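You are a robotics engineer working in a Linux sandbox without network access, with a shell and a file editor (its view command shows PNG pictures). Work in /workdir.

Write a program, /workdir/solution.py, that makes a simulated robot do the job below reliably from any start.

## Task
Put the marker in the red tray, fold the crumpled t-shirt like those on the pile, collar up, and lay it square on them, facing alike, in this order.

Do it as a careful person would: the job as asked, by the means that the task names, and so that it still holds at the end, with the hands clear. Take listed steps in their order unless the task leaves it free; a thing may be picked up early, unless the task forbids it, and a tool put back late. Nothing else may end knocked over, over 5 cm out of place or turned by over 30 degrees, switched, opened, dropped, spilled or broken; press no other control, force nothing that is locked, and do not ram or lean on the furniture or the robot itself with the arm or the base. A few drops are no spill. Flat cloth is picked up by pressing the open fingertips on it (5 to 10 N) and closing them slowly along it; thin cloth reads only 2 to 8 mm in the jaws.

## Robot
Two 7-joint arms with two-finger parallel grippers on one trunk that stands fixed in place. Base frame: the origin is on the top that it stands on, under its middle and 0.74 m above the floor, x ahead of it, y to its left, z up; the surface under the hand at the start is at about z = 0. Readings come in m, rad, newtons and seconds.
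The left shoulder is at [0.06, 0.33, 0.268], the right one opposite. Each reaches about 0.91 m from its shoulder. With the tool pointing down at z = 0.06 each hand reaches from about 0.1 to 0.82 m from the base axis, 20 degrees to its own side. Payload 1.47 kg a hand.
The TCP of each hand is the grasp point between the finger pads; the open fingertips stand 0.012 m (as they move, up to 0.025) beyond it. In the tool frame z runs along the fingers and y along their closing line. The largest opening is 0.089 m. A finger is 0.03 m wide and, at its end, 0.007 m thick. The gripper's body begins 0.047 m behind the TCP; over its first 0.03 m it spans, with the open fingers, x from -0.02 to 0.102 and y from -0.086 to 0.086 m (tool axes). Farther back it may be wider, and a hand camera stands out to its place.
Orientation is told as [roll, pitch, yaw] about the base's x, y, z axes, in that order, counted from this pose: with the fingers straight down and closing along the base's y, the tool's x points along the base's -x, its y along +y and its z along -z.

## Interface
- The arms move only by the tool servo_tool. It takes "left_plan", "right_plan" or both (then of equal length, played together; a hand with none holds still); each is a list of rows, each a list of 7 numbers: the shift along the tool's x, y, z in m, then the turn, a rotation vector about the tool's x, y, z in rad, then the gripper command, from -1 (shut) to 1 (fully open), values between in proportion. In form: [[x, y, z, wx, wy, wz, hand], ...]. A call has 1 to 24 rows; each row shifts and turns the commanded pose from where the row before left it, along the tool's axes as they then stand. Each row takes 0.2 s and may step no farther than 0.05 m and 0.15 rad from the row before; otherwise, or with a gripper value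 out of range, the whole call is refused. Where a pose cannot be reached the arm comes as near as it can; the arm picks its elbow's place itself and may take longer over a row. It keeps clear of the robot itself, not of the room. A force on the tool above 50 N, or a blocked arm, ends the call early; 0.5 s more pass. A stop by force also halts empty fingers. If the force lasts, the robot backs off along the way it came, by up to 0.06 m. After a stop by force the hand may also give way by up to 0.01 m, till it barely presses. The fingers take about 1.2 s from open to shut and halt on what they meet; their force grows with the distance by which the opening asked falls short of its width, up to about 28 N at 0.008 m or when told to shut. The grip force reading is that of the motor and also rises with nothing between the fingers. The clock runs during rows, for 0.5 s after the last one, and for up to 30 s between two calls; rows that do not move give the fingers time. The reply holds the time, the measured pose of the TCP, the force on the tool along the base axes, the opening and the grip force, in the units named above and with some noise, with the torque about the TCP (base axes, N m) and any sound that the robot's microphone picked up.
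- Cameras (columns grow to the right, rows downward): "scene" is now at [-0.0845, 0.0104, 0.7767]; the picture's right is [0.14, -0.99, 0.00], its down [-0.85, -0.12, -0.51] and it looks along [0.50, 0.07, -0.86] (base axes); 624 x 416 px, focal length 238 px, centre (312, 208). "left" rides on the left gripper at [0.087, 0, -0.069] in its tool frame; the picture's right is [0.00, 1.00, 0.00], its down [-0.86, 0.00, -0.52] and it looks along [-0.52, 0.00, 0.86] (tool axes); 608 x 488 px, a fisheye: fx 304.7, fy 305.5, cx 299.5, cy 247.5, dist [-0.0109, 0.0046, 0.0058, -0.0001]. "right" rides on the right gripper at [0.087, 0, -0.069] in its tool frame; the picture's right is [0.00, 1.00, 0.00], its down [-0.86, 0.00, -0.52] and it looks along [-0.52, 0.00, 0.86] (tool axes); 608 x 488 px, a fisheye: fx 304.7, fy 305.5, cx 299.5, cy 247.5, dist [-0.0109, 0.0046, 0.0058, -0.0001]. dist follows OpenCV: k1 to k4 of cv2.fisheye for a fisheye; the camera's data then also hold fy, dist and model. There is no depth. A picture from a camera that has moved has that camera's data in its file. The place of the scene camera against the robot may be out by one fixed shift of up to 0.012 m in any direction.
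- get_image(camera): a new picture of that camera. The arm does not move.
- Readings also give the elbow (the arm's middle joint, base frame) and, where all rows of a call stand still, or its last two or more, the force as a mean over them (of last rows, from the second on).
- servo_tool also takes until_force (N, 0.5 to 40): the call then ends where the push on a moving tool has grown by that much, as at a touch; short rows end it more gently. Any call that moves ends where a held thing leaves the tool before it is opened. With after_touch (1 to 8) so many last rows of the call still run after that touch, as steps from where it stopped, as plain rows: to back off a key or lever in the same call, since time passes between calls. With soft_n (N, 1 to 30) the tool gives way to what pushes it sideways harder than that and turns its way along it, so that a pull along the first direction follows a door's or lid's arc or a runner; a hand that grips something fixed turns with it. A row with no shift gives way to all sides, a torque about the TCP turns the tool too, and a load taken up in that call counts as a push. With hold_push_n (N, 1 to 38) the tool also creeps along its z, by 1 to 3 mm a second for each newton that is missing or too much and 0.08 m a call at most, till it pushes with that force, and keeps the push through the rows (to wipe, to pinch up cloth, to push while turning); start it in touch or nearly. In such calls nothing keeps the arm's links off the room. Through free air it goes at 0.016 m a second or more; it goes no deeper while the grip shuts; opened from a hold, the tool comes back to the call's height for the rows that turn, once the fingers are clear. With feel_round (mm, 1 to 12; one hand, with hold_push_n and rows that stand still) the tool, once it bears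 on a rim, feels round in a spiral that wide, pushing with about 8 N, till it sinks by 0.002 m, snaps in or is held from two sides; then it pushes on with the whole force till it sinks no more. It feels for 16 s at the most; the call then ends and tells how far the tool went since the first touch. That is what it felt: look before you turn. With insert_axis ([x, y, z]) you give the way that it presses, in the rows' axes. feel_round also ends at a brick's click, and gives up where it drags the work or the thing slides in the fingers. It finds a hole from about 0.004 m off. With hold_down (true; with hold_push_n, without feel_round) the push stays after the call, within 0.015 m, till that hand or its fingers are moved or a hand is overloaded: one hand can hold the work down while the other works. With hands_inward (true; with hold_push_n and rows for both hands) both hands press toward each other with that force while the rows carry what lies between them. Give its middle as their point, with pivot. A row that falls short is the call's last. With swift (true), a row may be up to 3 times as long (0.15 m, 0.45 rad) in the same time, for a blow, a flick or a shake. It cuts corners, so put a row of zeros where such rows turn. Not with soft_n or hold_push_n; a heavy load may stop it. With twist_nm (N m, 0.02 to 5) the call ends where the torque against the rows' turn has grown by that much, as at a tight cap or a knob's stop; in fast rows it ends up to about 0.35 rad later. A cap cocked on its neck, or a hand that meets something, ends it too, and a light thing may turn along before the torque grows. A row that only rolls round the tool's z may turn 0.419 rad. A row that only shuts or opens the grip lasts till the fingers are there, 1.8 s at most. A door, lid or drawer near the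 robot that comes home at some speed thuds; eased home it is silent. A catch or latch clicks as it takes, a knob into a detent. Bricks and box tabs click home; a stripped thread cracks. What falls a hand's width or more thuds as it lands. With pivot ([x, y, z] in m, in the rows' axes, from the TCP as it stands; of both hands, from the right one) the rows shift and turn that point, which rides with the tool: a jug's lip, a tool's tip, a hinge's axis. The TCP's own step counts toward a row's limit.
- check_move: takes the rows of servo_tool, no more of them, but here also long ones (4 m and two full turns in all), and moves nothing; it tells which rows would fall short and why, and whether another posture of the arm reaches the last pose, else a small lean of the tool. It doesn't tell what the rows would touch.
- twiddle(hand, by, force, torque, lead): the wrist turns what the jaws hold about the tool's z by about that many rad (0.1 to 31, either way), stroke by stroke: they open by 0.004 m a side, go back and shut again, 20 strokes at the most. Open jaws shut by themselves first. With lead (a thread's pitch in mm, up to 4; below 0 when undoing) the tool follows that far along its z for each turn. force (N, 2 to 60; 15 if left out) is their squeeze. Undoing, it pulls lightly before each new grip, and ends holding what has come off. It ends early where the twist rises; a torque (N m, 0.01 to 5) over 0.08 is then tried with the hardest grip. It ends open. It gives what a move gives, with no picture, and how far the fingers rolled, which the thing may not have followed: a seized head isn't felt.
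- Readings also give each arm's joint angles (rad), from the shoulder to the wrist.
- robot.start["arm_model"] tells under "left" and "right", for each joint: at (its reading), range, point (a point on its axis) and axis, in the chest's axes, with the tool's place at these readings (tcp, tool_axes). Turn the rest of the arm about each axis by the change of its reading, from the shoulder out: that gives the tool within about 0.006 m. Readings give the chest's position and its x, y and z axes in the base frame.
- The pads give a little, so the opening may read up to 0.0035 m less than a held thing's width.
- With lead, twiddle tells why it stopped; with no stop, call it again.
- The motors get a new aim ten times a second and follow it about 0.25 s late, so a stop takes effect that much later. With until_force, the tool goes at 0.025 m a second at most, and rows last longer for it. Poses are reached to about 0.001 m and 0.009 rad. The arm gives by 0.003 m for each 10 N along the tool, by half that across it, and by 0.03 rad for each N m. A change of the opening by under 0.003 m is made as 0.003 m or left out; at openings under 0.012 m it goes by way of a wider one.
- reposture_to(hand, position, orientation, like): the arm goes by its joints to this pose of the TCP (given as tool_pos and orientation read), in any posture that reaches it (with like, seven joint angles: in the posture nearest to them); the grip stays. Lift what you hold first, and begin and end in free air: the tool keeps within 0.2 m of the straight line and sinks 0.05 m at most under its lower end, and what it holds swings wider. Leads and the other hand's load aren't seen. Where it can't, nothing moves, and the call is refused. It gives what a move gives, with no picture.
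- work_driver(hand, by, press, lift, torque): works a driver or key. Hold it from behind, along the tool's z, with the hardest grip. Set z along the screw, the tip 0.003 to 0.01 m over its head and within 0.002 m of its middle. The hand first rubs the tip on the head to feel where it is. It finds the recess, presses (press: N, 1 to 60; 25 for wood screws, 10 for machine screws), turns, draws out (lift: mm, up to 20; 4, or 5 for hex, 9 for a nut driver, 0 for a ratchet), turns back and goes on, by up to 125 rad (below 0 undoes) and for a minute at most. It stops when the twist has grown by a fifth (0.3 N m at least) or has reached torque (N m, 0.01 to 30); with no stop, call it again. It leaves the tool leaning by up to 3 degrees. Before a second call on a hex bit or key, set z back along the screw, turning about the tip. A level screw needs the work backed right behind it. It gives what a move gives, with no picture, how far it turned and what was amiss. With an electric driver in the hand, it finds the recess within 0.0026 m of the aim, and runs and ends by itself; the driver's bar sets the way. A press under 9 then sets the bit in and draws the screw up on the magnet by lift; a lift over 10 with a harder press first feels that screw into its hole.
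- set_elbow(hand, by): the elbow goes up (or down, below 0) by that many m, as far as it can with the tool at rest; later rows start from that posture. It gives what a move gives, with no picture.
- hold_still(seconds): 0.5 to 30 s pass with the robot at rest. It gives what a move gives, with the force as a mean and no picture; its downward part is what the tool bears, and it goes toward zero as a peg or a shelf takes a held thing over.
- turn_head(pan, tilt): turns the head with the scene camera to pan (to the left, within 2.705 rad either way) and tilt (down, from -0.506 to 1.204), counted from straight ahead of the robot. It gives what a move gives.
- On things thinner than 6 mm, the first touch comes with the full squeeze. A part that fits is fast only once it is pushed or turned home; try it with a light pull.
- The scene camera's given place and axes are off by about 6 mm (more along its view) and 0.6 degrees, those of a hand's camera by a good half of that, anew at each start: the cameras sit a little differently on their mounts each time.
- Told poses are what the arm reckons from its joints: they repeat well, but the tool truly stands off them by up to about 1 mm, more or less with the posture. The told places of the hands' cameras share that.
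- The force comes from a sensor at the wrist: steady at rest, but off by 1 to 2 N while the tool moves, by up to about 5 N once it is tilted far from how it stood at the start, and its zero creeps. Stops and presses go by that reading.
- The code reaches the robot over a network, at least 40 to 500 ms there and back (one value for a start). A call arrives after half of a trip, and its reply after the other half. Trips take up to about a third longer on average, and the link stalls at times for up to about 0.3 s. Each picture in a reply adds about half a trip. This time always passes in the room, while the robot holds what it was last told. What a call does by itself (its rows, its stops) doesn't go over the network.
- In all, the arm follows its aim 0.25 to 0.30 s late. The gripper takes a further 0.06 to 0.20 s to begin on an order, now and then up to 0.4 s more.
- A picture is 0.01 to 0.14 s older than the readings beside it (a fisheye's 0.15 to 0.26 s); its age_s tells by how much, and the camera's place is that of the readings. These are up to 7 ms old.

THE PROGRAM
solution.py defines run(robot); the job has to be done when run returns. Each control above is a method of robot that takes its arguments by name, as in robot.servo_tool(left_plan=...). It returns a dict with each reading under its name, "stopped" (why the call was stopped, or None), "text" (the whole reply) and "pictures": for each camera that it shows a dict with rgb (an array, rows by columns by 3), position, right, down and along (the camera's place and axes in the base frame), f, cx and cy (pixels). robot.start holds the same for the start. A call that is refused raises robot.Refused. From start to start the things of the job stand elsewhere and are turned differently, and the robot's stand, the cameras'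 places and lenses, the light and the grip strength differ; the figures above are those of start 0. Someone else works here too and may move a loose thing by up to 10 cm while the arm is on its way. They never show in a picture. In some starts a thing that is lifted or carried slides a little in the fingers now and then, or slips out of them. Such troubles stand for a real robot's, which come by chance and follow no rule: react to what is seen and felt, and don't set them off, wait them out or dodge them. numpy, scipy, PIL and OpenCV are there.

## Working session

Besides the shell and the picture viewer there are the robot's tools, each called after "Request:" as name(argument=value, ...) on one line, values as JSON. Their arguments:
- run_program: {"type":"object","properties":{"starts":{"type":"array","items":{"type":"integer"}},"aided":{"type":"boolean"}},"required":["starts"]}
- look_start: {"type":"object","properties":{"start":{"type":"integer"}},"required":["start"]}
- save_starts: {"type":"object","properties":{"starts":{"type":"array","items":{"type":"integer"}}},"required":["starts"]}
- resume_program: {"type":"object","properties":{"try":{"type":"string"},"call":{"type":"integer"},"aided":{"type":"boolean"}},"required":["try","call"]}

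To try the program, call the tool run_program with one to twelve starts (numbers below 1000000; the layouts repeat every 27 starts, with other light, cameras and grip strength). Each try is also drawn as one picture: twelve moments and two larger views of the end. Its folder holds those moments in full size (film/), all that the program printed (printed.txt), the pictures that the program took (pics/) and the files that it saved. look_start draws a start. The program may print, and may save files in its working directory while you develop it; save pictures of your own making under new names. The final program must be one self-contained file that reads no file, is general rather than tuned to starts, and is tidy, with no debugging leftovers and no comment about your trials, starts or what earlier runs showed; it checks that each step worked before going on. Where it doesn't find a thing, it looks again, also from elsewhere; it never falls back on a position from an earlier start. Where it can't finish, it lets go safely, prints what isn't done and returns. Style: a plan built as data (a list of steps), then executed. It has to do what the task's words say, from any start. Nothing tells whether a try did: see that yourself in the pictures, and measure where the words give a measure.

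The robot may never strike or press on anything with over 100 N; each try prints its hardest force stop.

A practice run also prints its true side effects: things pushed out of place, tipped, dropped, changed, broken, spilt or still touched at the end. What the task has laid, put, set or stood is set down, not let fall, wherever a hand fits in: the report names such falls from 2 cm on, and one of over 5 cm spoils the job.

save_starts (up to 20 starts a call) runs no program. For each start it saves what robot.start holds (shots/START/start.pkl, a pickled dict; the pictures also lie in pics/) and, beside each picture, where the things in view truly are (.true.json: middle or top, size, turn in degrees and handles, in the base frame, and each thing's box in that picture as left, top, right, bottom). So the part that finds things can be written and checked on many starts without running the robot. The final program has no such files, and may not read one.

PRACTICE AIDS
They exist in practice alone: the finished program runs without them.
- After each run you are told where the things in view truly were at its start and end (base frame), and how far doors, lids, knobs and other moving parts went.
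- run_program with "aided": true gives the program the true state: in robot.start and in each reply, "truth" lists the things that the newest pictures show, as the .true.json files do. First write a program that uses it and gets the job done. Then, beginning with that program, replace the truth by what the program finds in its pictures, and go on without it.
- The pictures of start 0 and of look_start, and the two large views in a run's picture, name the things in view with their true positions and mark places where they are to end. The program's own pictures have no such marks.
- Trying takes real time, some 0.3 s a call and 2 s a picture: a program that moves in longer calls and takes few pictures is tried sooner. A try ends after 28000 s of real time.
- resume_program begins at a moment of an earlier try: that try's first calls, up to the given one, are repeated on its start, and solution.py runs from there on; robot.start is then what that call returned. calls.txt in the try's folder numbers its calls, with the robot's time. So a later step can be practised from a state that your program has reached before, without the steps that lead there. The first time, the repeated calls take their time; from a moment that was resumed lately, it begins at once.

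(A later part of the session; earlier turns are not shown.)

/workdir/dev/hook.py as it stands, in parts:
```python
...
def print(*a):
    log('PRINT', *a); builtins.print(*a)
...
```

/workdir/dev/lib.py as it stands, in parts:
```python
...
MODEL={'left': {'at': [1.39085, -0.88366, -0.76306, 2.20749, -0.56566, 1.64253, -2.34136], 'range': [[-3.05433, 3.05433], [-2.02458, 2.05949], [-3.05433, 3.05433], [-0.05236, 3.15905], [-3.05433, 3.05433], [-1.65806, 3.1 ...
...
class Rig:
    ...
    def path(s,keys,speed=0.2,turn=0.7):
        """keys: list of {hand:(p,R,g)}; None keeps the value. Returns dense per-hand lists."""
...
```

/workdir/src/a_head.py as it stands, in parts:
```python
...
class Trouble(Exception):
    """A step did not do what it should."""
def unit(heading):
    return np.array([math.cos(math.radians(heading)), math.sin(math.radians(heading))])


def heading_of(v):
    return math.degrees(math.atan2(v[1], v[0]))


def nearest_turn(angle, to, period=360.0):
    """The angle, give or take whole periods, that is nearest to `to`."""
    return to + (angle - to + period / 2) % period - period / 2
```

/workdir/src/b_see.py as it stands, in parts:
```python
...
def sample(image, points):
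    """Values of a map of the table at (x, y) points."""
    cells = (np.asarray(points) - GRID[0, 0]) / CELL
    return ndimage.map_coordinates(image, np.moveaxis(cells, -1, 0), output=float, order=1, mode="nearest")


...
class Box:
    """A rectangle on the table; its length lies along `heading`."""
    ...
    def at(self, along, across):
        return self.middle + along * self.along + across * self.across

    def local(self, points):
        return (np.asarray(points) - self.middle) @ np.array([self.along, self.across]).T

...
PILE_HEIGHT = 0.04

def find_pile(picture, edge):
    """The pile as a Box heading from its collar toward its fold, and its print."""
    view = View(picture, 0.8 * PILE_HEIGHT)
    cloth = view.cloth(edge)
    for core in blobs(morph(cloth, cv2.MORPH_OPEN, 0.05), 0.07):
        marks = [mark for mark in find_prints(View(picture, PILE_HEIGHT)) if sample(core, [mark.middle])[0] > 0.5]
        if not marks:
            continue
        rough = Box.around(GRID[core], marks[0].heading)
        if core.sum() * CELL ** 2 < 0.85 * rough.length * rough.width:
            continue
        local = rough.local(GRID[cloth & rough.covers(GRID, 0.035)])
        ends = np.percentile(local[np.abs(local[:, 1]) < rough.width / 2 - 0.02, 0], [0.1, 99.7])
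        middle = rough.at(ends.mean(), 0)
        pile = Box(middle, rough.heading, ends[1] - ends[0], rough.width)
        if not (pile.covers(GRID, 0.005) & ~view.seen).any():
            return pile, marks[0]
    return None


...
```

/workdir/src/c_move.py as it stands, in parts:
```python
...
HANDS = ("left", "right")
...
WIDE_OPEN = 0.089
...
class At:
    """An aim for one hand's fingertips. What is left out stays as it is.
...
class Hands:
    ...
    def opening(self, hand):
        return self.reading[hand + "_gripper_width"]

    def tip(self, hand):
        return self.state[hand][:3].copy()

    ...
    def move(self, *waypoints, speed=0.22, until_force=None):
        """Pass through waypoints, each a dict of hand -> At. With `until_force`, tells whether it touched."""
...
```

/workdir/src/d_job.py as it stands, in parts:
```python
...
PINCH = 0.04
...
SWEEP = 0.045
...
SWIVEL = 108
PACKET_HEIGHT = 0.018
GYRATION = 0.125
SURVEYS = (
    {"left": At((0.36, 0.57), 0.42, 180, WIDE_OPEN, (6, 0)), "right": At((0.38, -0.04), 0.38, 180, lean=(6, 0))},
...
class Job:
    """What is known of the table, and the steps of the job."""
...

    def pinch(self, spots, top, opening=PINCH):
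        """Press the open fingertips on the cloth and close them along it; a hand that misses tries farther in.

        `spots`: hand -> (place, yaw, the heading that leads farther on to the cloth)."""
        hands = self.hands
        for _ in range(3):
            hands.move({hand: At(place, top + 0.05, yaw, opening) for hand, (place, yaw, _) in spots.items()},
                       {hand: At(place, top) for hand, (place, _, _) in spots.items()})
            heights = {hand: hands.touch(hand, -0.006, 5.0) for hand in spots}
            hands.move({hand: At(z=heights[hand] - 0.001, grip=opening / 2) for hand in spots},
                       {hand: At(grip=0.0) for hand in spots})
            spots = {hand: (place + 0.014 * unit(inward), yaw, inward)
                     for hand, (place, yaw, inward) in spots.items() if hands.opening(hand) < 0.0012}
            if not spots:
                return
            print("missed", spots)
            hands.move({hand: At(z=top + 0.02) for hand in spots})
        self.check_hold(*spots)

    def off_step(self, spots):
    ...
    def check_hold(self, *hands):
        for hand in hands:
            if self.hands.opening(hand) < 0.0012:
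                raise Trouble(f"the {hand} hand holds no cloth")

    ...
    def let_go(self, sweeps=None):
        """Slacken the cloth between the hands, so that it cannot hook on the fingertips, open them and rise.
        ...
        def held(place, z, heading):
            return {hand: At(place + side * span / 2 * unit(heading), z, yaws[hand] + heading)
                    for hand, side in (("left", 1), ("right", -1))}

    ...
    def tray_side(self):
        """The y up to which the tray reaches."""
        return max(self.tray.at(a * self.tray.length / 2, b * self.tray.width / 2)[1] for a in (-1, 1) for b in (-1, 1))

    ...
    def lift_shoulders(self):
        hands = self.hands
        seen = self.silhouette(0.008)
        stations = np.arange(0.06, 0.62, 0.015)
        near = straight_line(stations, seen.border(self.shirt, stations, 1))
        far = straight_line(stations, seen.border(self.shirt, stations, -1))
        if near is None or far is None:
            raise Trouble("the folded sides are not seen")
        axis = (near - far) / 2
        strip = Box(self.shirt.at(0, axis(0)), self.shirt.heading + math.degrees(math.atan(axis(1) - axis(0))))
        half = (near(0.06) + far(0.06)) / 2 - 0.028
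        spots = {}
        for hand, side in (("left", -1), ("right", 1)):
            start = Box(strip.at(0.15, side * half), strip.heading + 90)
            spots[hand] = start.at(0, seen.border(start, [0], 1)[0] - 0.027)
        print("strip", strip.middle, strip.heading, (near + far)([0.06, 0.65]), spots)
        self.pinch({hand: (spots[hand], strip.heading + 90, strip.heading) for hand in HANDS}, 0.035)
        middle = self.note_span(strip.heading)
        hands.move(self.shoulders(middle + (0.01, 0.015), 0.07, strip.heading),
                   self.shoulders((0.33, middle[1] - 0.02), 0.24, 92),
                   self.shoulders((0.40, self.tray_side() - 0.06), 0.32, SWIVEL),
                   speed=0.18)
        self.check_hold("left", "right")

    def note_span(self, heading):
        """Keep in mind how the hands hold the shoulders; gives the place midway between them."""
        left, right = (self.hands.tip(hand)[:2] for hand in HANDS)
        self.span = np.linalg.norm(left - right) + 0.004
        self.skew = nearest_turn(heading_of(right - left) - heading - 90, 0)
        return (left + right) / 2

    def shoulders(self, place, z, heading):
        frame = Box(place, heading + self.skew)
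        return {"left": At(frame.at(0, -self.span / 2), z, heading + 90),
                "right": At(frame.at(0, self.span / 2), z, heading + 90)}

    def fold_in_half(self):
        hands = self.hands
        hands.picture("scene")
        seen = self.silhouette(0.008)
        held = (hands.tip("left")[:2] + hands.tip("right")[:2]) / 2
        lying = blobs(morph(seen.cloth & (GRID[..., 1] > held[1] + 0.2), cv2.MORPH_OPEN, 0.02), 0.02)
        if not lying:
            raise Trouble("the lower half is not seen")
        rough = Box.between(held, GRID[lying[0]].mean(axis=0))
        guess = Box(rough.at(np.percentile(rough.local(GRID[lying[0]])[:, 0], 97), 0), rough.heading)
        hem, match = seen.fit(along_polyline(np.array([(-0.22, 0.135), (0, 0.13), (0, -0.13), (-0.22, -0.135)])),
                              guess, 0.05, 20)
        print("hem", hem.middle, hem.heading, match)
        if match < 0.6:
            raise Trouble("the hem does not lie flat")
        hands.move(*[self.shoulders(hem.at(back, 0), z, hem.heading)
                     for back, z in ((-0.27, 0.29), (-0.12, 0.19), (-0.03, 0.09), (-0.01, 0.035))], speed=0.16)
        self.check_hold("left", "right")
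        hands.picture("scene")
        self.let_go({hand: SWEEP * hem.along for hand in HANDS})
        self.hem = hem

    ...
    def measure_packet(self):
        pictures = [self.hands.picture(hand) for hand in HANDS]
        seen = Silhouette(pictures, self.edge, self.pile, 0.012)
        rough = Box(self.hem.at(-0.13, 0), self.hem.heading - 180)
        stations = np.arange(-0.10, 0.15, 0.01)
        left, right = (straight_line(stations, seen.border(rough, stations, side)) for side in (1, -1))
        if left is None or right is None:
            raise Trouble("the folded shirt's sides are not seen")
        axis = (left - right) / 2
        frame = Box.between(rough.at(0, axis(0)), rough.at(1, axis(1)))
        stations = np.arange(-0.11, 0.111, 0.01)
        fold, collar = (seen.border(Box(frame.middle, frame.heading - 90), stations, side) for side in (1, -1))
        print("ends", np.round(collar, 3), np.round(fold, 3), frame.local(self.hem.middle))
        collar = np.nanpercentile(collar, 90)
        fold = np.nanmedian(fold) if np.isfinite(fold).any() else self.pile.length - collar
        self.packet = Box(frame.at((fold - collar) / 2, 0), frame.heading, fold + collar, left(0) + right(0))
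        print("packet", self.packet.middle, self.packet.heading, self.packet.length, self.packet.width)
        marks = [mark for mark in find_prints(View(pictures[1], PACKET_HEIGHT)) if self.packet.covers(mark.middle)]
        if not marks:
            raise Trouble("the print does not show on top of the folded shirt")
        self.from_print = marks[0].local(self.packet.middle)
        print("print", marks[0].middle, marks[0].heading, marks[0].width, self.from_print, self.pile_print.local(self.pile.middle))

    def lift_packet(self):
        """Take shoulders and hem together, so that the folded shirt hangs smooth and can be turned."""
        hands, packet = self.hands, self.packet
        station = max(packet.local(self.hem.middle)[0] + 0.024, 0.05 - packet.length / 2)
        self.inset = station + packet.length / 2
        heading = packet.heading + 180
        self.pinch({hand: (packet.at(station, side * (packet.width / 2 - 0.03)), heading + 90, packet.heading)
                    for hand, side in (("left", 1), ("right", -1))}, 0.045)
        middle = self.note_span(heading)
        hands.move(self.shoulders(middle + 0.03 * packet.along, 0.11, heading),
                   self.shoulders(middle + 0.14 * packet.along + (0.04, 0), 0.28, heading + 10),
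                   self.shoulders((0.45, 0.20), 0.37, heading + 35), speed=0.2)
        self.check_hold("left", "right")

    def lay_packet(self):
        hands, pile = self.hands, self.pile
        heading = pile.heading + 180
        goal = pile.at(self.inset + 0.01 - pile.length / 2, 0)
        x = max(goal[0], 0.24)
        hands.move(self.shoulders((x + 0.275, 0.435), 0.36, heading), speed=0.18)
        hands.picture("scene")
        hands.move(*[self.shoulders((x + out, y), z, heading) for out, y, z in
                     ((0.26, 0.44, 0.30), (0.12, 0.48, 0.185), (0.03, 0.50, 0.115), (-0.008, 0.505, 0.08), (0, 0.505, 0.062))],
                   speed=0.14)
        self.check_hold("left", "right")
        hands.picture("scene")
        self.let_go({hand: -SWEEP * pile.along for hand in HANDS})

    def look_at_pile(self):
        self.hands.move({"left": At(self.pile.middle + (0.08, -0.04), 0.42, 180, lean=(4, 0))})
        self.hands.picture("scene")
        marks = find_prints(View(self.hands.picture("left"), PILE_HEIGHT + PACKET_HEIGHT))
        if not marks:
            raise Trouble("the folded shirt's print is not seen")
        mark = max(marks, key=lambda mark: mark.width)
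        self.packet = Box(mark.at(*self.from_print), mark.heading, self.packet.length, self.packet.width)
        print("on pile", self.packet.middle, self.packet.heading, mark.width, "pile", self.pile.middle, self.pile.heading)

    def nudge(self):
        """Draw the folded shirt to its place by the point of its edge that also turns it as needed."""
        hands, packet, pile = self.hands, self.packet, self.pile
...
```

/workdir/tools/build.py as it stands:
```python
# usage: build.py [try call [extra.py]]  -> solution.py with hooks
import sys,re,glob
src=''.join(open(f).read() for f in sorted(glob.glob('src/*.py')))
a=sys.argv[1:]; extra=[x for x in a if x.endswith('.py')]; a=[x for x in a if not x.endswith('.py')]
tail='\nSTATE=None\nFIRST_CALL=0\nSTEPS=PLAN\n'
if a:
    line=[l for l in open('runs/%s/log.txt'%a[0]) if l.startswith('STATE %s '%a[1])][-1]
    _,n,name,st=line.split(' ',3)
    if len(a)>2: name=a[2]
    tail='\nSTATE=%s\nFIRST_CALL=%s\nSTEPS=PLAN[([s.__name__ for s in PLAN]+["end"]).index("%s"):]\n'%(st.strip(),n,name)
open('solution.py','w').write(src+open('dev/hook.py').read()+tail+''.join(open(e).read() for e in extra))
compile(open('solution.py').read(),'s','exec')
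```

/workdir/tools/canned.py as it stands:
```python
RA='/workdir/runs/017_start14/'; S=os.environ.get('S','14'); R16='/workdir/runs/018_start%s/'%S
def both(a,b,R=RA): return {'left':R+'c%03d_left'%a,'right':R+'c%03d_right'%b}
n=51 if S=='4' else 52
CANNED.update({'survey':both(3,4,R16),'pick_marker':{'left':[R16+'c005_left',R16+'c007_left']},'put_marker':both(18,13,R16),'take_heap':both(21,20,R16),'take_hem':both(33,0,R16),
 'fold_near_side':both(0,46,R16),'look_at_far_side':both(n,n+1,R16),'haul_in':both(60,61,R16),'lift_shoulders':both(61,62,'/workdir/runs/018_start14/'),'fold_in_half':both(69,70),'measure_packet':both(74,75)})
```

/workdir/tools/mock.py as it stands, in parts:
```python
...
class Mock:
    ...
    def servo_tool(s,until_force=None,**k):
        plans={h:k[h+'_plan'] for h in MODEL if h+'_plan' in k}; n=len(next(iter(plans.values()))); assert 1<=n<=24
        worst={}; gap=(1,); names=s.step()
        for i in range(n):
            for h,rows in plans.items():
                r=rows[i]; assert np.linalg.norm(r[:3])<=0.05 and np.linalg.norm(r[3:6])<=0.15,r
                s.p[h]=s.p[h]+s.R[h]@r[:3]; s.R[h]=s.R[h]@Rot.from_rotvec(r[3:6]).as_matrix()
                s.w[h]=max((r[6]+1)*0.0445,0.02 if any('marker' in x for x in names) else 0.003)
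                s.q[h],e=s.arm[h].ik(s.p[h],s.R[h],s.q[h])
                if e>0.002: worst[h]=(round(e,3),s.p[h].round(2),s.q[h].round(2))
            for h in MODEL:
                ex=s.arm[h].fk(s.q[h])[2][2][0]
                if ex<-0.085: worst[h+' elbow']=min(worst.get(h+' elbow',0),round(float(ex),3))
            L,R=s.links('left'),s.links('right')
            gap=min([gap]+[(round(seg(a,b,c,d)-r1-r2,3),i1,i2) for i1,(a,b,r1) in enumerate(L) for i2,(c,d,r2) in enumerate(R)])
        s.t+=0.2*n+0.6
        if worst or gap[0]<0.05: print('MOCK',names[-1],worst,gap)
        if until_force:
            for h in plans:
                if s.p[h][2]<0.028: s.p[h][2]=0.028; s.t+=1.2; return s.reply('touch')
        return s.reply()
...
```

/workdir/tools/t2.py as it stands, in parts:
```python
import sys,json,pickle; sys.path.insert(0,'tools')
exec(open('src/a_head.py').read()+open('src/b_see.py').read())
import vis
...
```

View /workdir/v/a.png

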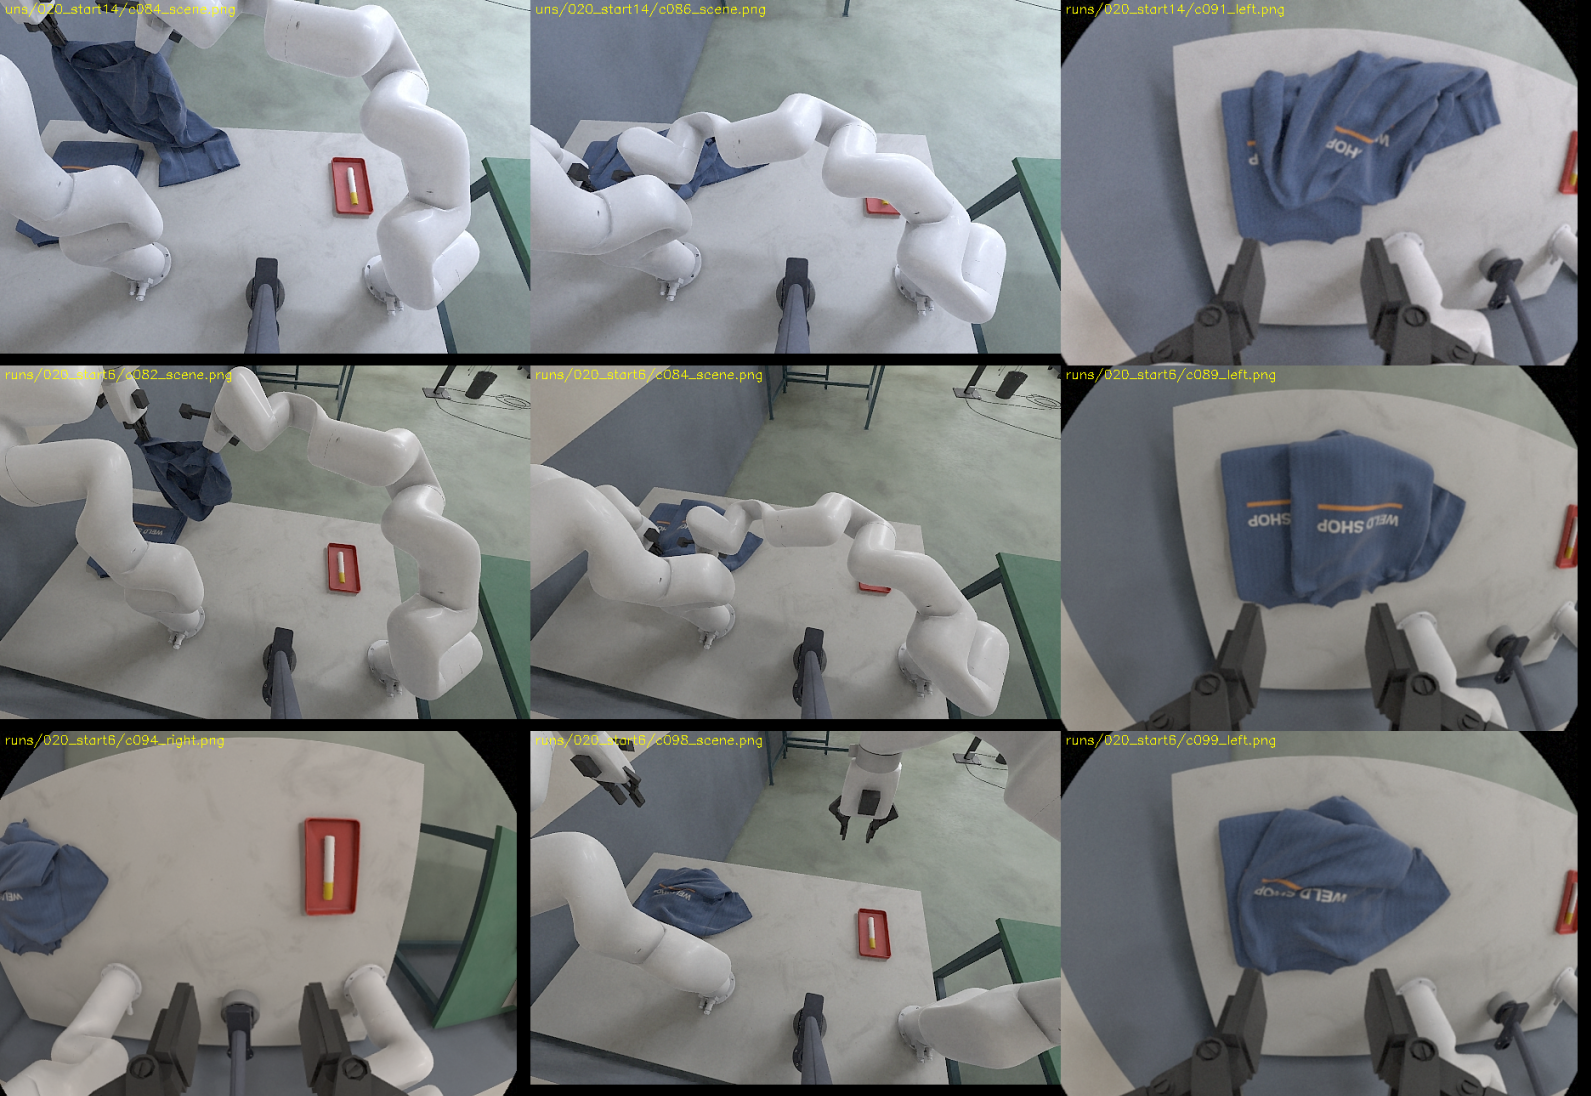

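```bash
cd /workdir && cp src/d_job.py dev/d_job_v3.txt && python3 - <<'E'
p='src/d_job.py'; s=open(p).read()
s=s.replace("def pinch(self, spots, top, opening=PINCH):","def pinch(self, spots, top, opening=PINCH, least=0.0012):")
s=s.replace("if hands.opening(hand) < 0.0012}","if hands.opening(hand) < least}")
s=s.replace('''            hands.move({hand: At(z=top + 0.02) for hand in spots})
        self.check_hold(*spots)
''','''            hands.move({hand: At(grip=opening) for hand in spots})
            hands.move({hand: At(z=top + 0.02) for hand in spots})
        raise Trouble("the fingers do not catch the cloth")
''')
s=s.replace('''self.shoulders((0.40, self.tray_side() - 0.06), 0.32, SWIVEL),
                   speed=0.18)''','''self.shoulders((0.40, self.tray_side() - 0.06), 0.32, SWIVEL),
                   self.shoulders((0.37, self.tray_side() + 0.07), 0.30, 101), speed=0.18)''')
s=s.replace("GRID[..., 1] > held[1] + 0.2)","GRID[..., 1] > held[1] + 0.1)")
s=s.replace("((-0.27, 0.29), (-0.12, 0.19), (-0.03, 0.09), (-0.01, 0.035))","((-0.12, 0.19), (-0.03, 0.09), (-0.01, 0.035))")
a=s.index("    def lift_packet")
s=s[:a]+'''    def lift_packet(self):
        """Take shoulders and hem together, so that the folded shirt hangs smooth and can be turned."""
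        hands, packet = self.hands, self.packet
        hem = packet.local(self.hem.middle)
        station = max(hem[0] + 0.048, 0.075 - packet.length / 2)
        heading = packet.heading + 180
        self.pinch({hand: (packet.at(station, hem[1] / 2 + side * 0.098), heading + 90, packet.heading)
                    for hand, side in (("left", 1), ("right", -1))}, 0.04, 0.062, 0.005)
        middle = self.note_span(heading)
        self.hold = packet.local(middle)
        hands.move(self.shoulders(middle + 0.03 * packet.along, 0.10, heading),
                   self.shoulders(middle + 0.13 * packet.along + (0.02, 0), 0.24, heading + 5),
                   self.shoulders((0.42, 0.14), 0.33, heading + 30), speed=0.18)
        hands.picture("scene")
        self.check_hold("left", "right")

    def lay_packet(self):
        hands, pile = self.hands, self.pile
        heading = pile.heading + 180
        goal = Box(pile.at(*self.hold + (0.015, 0)), pile.heading)
        hang = self.packet.length / 2 - self.hold[0] - 0.02
        hands.move(self.shoulders(goal.at(hang + 0.03, 0), PILE_HEIGHT + hang + 0.04, heading), speed=0.15)
        hands.picture("scene")
        hands.move(*[self.shoulders(goal.at(out, 0), PILE_HEIGHT + up, heading) for out, up in
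                     ((hang + 0.02, hang - 0.02), (0.55 * hang, 0.66 * hang), (0.04, 0.08), (0.0, 0.035))], speed=0.12)
        self.check_hold("left", "right")
        hands.picture("scene")
        hands.picture("right")
        self.let_go({hand: -SWEEP * pile.along for hand in HANDS})

    def look_at_pile(self):
        self.hands.move({"left": At(self.pile.middle + (0.08, -0.02), 0.42, 180, lean=(4, 0))})
        picture = self.hands.picture("left")
        self.hands.picture("right")
        found = find_pile(picture, self.edge + 0.05, self.pile.middle)
        if found is None:
            raise Trouble("the pile is not where it should be")
        self.pile = found[0]
        print("pile", self.pile.middle, self.pile.heading, self.pile.length, self.pile.width)

    def push_pile(self, shift):
        """Slide the pile with the left hand's open fingers, set against the side that the shift leads away from."""
        hands, pile = self.hands, self.pile
        way = heading_of(shift)
        inward = nearest_turn(pile.heading, way, 90)
        depth = np.abs(pile.local(pile.middle + unit(inward))) @ (pile.length, pile.width) / 2
        contact = pile.middle - depth / math.cos(math.radians(way - inward)) * unit(way)
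        start, end = contact - 0.04 * unit(inward), contact + shift - 0.015 * unit(inward)
        yaw = nearest_turn(inward, 135, 180)
        hands.move({"left": At(z=max(hands.tip("left")[2], 0.14))}, {"left": At(start, 0.14, yaw, WIDE_OPEN)},
                   {"left": At(z=0.04)})
        if hands.move({"left": At(z=-0.006)}, speed=0.1, until_force=6.0):
            raise Trouble("the fingers landed on something beside the pile")
        hands.move({"left": At(contact - 0.015 * unit(inward))}, {"left": At(end)}, speed=0.07)
        hands.move({"left": At(end - 0.025 * unit(inward))}, {"left": At(z=0.14)})
        self.pile = Box(pile.middle + shift, pile.heading, pile.length, pile.width)

    def fetch_pile(self):
        """Draw the pile to where both hands reach over it; it goes back afterwards."""
        self.pile_home = self.pile.middle
        shift = (max(self.pile.middle[0], 0.325), max(self.hem.middle[1] + 0.23, 0.44)) - self.pile.middle
        if shift[0] > 0.06:
            self.push_pile(shift * (1, 0))
            shift[0] = 0.0
        self.push_pile(shift)

    def return_pile(self):
        shift = self.pile_home - self.pile.middle
        if shift[0] < -0.06:
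            self.push_pile(shift * (0, 1))
            shift[1] = 0.0
        self.push_pile(shift)


PLAN = [
    Job.get_ready, Job.survey, Job.pick_marker, Job.put_marker, Job.check_marker, Job.take_heap, Job.shake_out, Job.take_hem,
    Job.spread, Job.fold_near_side, Job.look_at_far_side, Job.haul_in, Job.fold_far_side, Job.lift_shoulders, Job.fold_in_half,
    Job.fetch_pile, Job.look_at_pile, Job.measure_packet, Job.lift_packet, Job.lay_packet, Job.look_at_pile, Job.return_pile, Job.look_at_pile,
]
'''
s=s.replace("GYRATION = 0.125\n","")
open(p,'w').write(s)
p='src/b_see.py'; s=open(p).read()
s=s.replace("def find_pile(picture, edge):","def find_pile(picture, edge, near=None):")
s=s.replace("""        if not marks:
            continue
        rough = Box.around""","""        if not marks or near is not None and not sample(core, [near])[0] > 0.5:
            continue
        rough = Box.around""")
open(p,'w').write(s)
E
cat > /tmp/x.py <<'E'

def look_at_pile(self):
    self.hands.move({"left": At(self.pile.middle + (0.08, -0.02), 0.42, 180, lean=(4, 0))})
def measure_packet(self): self.packet=Box((0.337,0.0154),-79,0.347,0.272)
def shiftB(self): self.pile=Box((0.183,0.589),1,0.343,0.279)
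import os
STEPS=([shiftB] if os.environ.get('S')=='4' else [])+[globals().get(s.__name__,s) for s in STEPS]
E
sed -i 's/if s.p\[h\]\[2\]<0.028:/if s.p[h][2]<0.028 and "push_pile" not in names:/; s/0.02 if any(.marker. in x for x in names) else 0.003/0.02 if any("marker" in x for x in names) else 0.006/' tools/mock.py
python3 tools/build.py 020_start14 75 fetch_pile /tmp/x.py && python3 tools/mock.py | grep -v ease; grep -E "^\[|^ +[lr] " /tmp/mock/log.txt | grep -v pic | cut -c1-150 | head -30; S=4 python3 tools/mock.py | grep -v ease
```

```text
MOCK lift_packet {} (np.float64(0.046), 4, 5)
MOCK lift_packet {} (np.float64(0.045), 3, 5)
MOCK lift_packet {} (np.float64(0.046), 4, 5)
MOCK lift_packet {} (np.float64(0.046), 4, 5)
MOCK lift_packet {} (np.float64(0.045), 4, 5)
MOCK lay_packet {} (np.float64(0.032), 0, 3)
MOCK return_pile {'left elbow': -0.089} (np.float64(0.225), 2, 4)
MOCK return_pile {'left elbow': -0.107} (np.float64(0.353), 2, 4)
MOCK look_at_pile {'left elbow': -0.106} (np.float64(0.357), 2, 4)
time 52.19999999999999
[76] servo_tool rows=16 t=3.8 real=0 
      l [0.25, 0.7668, 0.065] [0.0, 0.0, 91.0] F [0, 0, 0] w 0.089 q [-0.39, 0.39, -0.79, 2.19, 0.42, 0.71, -3.02] E 
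[77] servo_tool rows=3 t=5.0 real=0 
      l [0.25, 0.7668, 0.019] [0.0, 0.0, 91.0] F [0, 0, 0] w 0.089 q [-0.6, 0.45, -0.55, 2.2, 0.43, 0.59, -3.02] E 
[78] servo_tool rows=14 t=8.4 real=0 
      l [0.2891, 0.5926, 0.019] [0.0, 0.0, 91.0] F [0, 0, 0] w 0.089 q [-0.19, 0.1, -0.63, 2.69, 0.16, 0.38, -2.53] E 
[79] servo_tool rows=5 t=10.0 real=0 
      l [0.2888, 0.6176, 0.165] [0.0, 0.0, 91.0] F [0, 0, 0] w 0.089 q [-0.21, -0.33, -0.66, 2.5, -0.25, 0.92, -2.26] E 
[80] servo_tool rows=12 t=13.0 real=0 
      l [0.4033, 0.42, 0.4449] [0.0, 4.0, 180.0] F [0, 0, 0] w 0.089 q [-0.35, -0.4, 0.06, 1.82, 0.04, 1.65, -0.29] E 
[81] servo_tool rows=13 t=16.2 real=0 
      l [0.4172, 0.1253, 0.065] [0.0, 0.0, -169.0] F [0, 0, 0] w 0.062 q [-0.22, 0.14, 0.73, 2.45, -0.16, 0.59, 0.83] E 
      r [0.2248, 0.0879, 0.065] [0.0, 0.0, -169.0] F [0, 0, 0] w 0.062 q [0.42, 0.28, 0.77, 2.31, -0.33, 0.65, 1.24] E 
[82] servo_tool rows=3 t=18.6 real=0 touch
      l [0.4172, 0.1253, 0.028] [0.0, 0.0, -169.0] F [0, 0, 0] w 0.062 q [-0.14, 0.29, 0.62, 2.45, -0.37, 0.48, 0.98] E 
[83] servo_tool rows=3 t=21.0 real=0 touch
      r [0.2248, 0.0879, 0.028] [0.0, 0.0, -169.0] F [0, 0, 0] w 0.062 q [0.51, 0.41, 0.66, 2.3, -0.48, 0.56, 1.35] E 
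[84] servo_tool rows=2 t=22.0 real=0 
      l [0.4172, 0.1253, 0.027] [0.0, 0.0, -169.0] F [0, 0, 0] w 0.006 q [-0.16, 0.27, 0.65, 2.45, -0.34, 0.5, 0.96] E 
      r [0.2248, 0.0879, 0.027] [0.0, 0.0, -169.0] F [0, 0, 0] w 0.006 q [0.49, 0.39, 0.68, 2.31, -0.46, 0.57, 1.33] E 
[85] servo_tool rows=16 t=25.8 real=0 
      l [0.4955, 0.2056, 0.355] [0.0, 0.0, -139.0] F [0, 0, 0] w 0.006 q [-0.39, -0.11, 0.63, 1.77, 0.06, 1.46, 0.94] E 
      r [0.3445, 0.0744, 0.355] [-0.0, -0.0, -139.0] F [0, 0, 0] w 0.006 q [0.27, 0.08, 0.72, 1.61, -0.05, 1.48, 0.28] E 
[87] servo_tool rows=12 t=28.8 real=0 
      l [0.5225, 0.5436, 0.3511] [0.0, 0.0, -89.0] F [0, 0, 0] w 0.006 q [-0.71, 0.12, 0.3, 1.55, -0.04, 1.48, 1.17] E 
      r [0.5148, 0.3296, 0.3444] [28.0, 34.0, -81.0] F [0, 0, 0] w 0.006 q [0.6, 0.78, 0.66, 1.04, -0.65, 0.72, -0.32] E 
[89] servo_tool rows=19 t=33.2 real=1 
      l [0.247, 0.5416, 0.1] [-1.0, -1.0, -89.0] F [0, 0, 0] w 0.006 q [-0.88, -0.41, 0.04, 2.84, 0.02, 0.75, 0.72] E 
      r [0.248, 0.3397, 0.1] [1.0, 3.0, -89.0] F [0, 0, 0] w 0.006 q [0.96, 1.0, 0.63, 1.06, -0.57, 1.19, -0.04] E 
[92] servo_tool rows=1 t=34.0 real=1 
MOCK fetch_pile {'left elbow': -0.185} (np.float64(0.354), 2, 3)
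MOCK fetch_pile {'left elbow': -0.187} (np.float64(0.426), 0, 6)
MOCK fetch_pile {'left elbow': -0.207} (np.float64(0.426), 0, 6)
MOCK fetch_pile {'left elbow': -0.21} (np.float64(0.426), 0, 6)
MOCK fetch_pile {'left elbow': -0.211} (np.float64(0.426), 0, 6)
MOCK fetch_pile {'left elbow': -0.097} (np.float64(0.426), 0, 6)
MOCK fetch_pile {'left elbow': -0.122} (np.float64(0.426), 0, 6)
MOCK fetch_pile {'left elbow': -0.133} (np.float64(0.426), 0, 6)
MOCK look_at_pile {'left elbow': -0.131} (np.float64(0.351), 3, 3)
MOCK lift_packet {} (np.float64(0.046), 4, 5)
MOCK lift_packet {} (np.float64(0.041), 3, 5)
MOCK lift_packet {} (np.float64(0.046), 4, 5)
MOCK lift_packet {} (np.float64(0.046), 4, 5)
MOCK lift_packet {} (np.float64(0.045), 4, 5)
MOCK lay_packet {'left elbow': -0.111} (np.float64(0.057), 4, 5)
MOCK lay_packet {'left elbow': -0.111} (np.float64(0.057), 4, 5)
MOCK lay_packet {'left elbow': -0.127} (np.float64(0.033), 0, 3)
MOCK return_pile {'left elbow': -0.129} (np.float64(0.365), 5, 6)
MOCK return_pile {'left elbow': -0.129} (np.float64(0.24), 1, 4)
time 70.79999999999998
```

```bash
cd /workdir && python3 - <<'E'
import sys; sys.path.insert(0,'dev')
from lib import *
import pprint
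m=MODEL['left']
for j in (m['joints'] if 'joints' in m else m): print(j)
E
S=4 python3 tools/mock.py >/dev/null; grep -E "^\[|^ +[lr] " /tmp/mock/log.txt | grep -v pic | cut -c1-150 | head -16;  grep -E "^\[|^ +[lr] " /tmp/mock/log.txt | grep -v pic | cut -c1-150 | tail -18
```

```text
at
range
point
axis
slides
tcp
tool_axes
[76] servo_tool rows=17 t=4.0 real=0 
      l [-0.0302, 0.5932, 0.0645] [11.0, 4.0, -179.0] F [0, 0, 0] w 0.089 q [-0.48, -1.18, -1.44, 2.63, -1.09, 1.43, -1.03] E 
[77] servo_tool rows=3 t=5.2 real=0 
      l [-0.0302, 0.5932, 0.0185] [11.0, 4.0, -179.0] F [0, 0, 0] w 0.089 q [-0.42, -1.18, -1.61, 2.63, -1.23, 1.34, -1.0] E 
[78] servo_tool rows=13 t=8.4 real=0 
      l [0.1385, 0.5887, 0.019] [0.0, 0.0, -179.0] F [0, 0, 0] w 0.089 q [-0.01, -1.14, -1.56, 2.83, -1.42, 1.17, -0.33] E 
[79] servo_tool rows=5 t=10.0 real=0 
      l [0.1135, 0.5883, 0.165] [0.0, 0.0, -179.0] F [0, 0, 0] w 0.089 q [-0.22, -1.24, -0.97, 2.73, -0.9, 1.49, -0.54] E 
[80] servo_tool rows=16 t=13.8 real=0 
      l [0.3243, 0.7685, 0.065] [0.0, 0.0, 91.0] F [0, 0, 0] w 0.089 q [0.96, -1.22, -1.67, 1.96, -1.27, 1.35, -1.82] E 
[81] servo_tool rows=3 t=15.0 real=0 
      l [0.3243, 0.7685, 0.019] [0.0, 0.0, 91.0] F [0, 0, 0] w 0.089 q [0.98, -1.27, -1.76, 1.97, -1.35, 1.29, -1.8] E 
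[82] servo_tool rows=13 t=18.2 real=0 
      l [0.3247, 0.5945, 0.019] [0.0, 0.0, 91.0] F [0, 0, 0] w 0.089 q [0.84, -1.19, -1.67, 2.47, -1.4, 1.22, -1.43] E 
[83] servo_tool rows=5 t=19.8 real=0 
      l [0.3243, 0.6195, 0.165] [0.0, 0.0, 91.0] F [0, 0, 0] w 0.089 q [0.75, -1.12, -1.27, 2.33, -1.04, 1.46, -1.58] E 
[99] servo_tool rows=16 t=52.8 real=1 
      l [0.3307, 0.2592, 0.0645] [12.0, -3.0, 91.0] F [0, 0, 0] w 0.089 q [1.37, -0.38, -1.17, 2.71, -0.46, 0.87, -0.94] E 
[100] servo_tool rows=3 t=54.0 real=1 
      l [0.3307, 0.2592, 0.0185] [12.0, -3.0, 91.0] F [0, 0, 0] w 0.089 q [1.8, -0.13, -1.59, 2.74, -0.24, 0.62, -1.12] E 
[101] servo_tool rows=13 t=57.2 real=1 
      l [0.3253, 0.4345, 0.019] [0.0, 0.0, 91.0] F [0, 0, 0] w 0.089 q [0.88, -0.37, -1.46, 2.85, -0.86, 0.49, -1.33] E 
[102] servo_tool rows=5 t=58.8 real=1 
      l [0.3257, 0.4095, 0.165] [0.0, 0.0, 91.0] F [0, 0, 0] w 0.089 q [0.58, -0.88, -0.81, 2.73, -0.65, 1.19, -1.29] E 
[103] servo_tool rows=16 t=62.6 real=1 
      l [0.5365, 0.5897, 0.065] [-0.0, 0.0, -179.0] F [0, 0, 0] w 0.089 q [0.34, 0.72, -0.96, 1.89, 0.73, 0.93, -0.96] E 
[104] servo_tool rows=3 t=63.8 real=1 
      l [0.5365, 0.5897, 0.019] [-0.0, 0.0, -179.0] F [0, 0, 0] w 0.089 q [0.28, 0.8, -0.88, 1.89, 0.81, 0.86, -1.0] E 
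[105] servo_tool rows=13 t=67.0 real=1 
      l [0.3695, 0.5893, 0.019] [-0.0, 0.0, -179.0] F [0, 0, 0] w 0.089 q [0.44, 0.48, -1.07, 2.44, 0.79, 0.61, -1.25] E 
[106] servo_tool rows=5 t=68.6 real=1 
      l [0.3945, 0.5897, 0.165] [-0.0, 0.0, -179.0] F [0, 0, 0] w 0.089 q [1.07, 0.36, -1.79, 2.3, 0.43, 0.97, -0.97] E 
[107] servo_tool rows=8 t=70.8 real=1 
      l [0.2613, 0.569, 0.4449] [-0.0, 4.0, -180.0] F [0, 0, 0] w 0.089 q [1.36, 0.63, -2.64, 1.88, 0.36, 1.8, -1.27] E 
```

```bash
cd /workdir && python3 - <<'E'
import sys; sys.path.insert(0,'dev')
from lib import *
for h in MODEL: print(h, np.round(MODEL[h]['range'],2).tolist())
E
sed -n 1,60p dev/lib.py | grep -n -A22 "def ik"; grep -h -E "^ +l " runs/020_start14/log.txt | head -12 | cut -c1-170
```

```text
left [[-3.05, 3.05], [-2.02, 2.06], [-3.05, 3.05], [-0.05, 3.16], [-3.05, 3.05], [-1.66, 3.11], [-3.05, 3.05]]
right [[-3.05, 3.05], [-2.02, 2.06], [-3.05, 3.05], [-0.05, 3.16], [-3.05, 3.05], [-1.66, 3.11], [-3.05, 3.05]]
      l [0.3572, 0.5699, 0.4448] [0.0, 6.0, -180.0] F [-0.2, 0.3, 0.2] w 0.0888 q [0.01, -0.4, -0.54, 1.76, -0.15, 1.63, -0.51] E -0.0121
      l [0.5223, 0.4779, 0.1248] [0.0, 0.0, 77.0] F [0.0, -0.3, -0.2] w 0.0696 q [0.28, 0.22, -0.61, 2.13, 0.17, 0.84, -2.23] E 0.1711
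      l [0.524, 0.4745, 0.0531] [0.0, 0.0, 78.0] F [0.0, -0.2, 0.3] w 0.0396 q [0.22, 0.38, -0.53, 2.17, 0.31, 0.67, -2.31] E 0.2121
      l [0.5236, 0.4745, 0.0242] [0.0, 0.0, 78.0] F [-0.1, 0.0, 0.6] w 0.0396 q [0.21, 0.45, -0.51, 2.17, 0.38, 0.61, -2.36] E 0.231
      l [0.5239, 0.4745, 0.0261] [0.0, 0.0, 78.0] F [0.0, 0.1, 0.2] w 0.0188 q [0.21, 0.45, -0.51, 2.17, 0.38, 0.61, -2.36] E 0.2301
      l [0.5238, 0.4743, 0.1051] [-0.0, 0.0, 78.0] F [-0.1, -0.1, -0.5] w 0.0188 q [0.27, 0.26, -0.59, 2.14, 0.21, 0.79, -2.24] E 0.1819
      l [0.3377, -0.1352, 0.1085] [-0.0, 0.0, -179.0] F [-0.2, 0.0, 0.2] w 0.0188 q [1.0, 0.38, 0.04, 1.91, -0.02, 0.86, 1.07] E 0.143
      l [0.3378, -0.2641, 0.048] [-0.0, 0.0, -179.0] F [0.0, 0.4, -0.1] w 0.0188 q [1.09, 0.84, 0.06, 1.33, -0.06, 0.97, 1.18] E 0.174
      l [0.3377, -0.2642, 0.0297] [-0.0, 0.0, -179.0] F [-0.5, 0.0, 0.5] w 0.0188 q [1.09, 0.87, 0.06, 1.33, -0.06, 0.94, 1.18] E 0.1759
      l [0.3377, -0.2643, 0.0297] [-0.0, 0.0, -179.0] F [-0.4, -0.1, 0.0] w 0.0405 q [1.09, 0.87, 0.06, 1.33, -0.06, 0.94, 1.18] E 0.1759
      l [0.3379, -0.2636, 0.1642] [-0.0, 0.0, -179.0] F [0.0, 0.2, -1.3] w 0.0405 q [1.09, 0.71, 0.07, 1.21, -0.05, 1.22, 1.18] E 0.1639
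      l [0.3999, 0.4393, 0.4446] [0.0, 1.0, -180.0] F [-0.1, 0.0, 0.0] w 0.0405 q [0.62, -0.49, -0.63, 1.76, -0.29, 1.75, -0.0] E -0.0029
```

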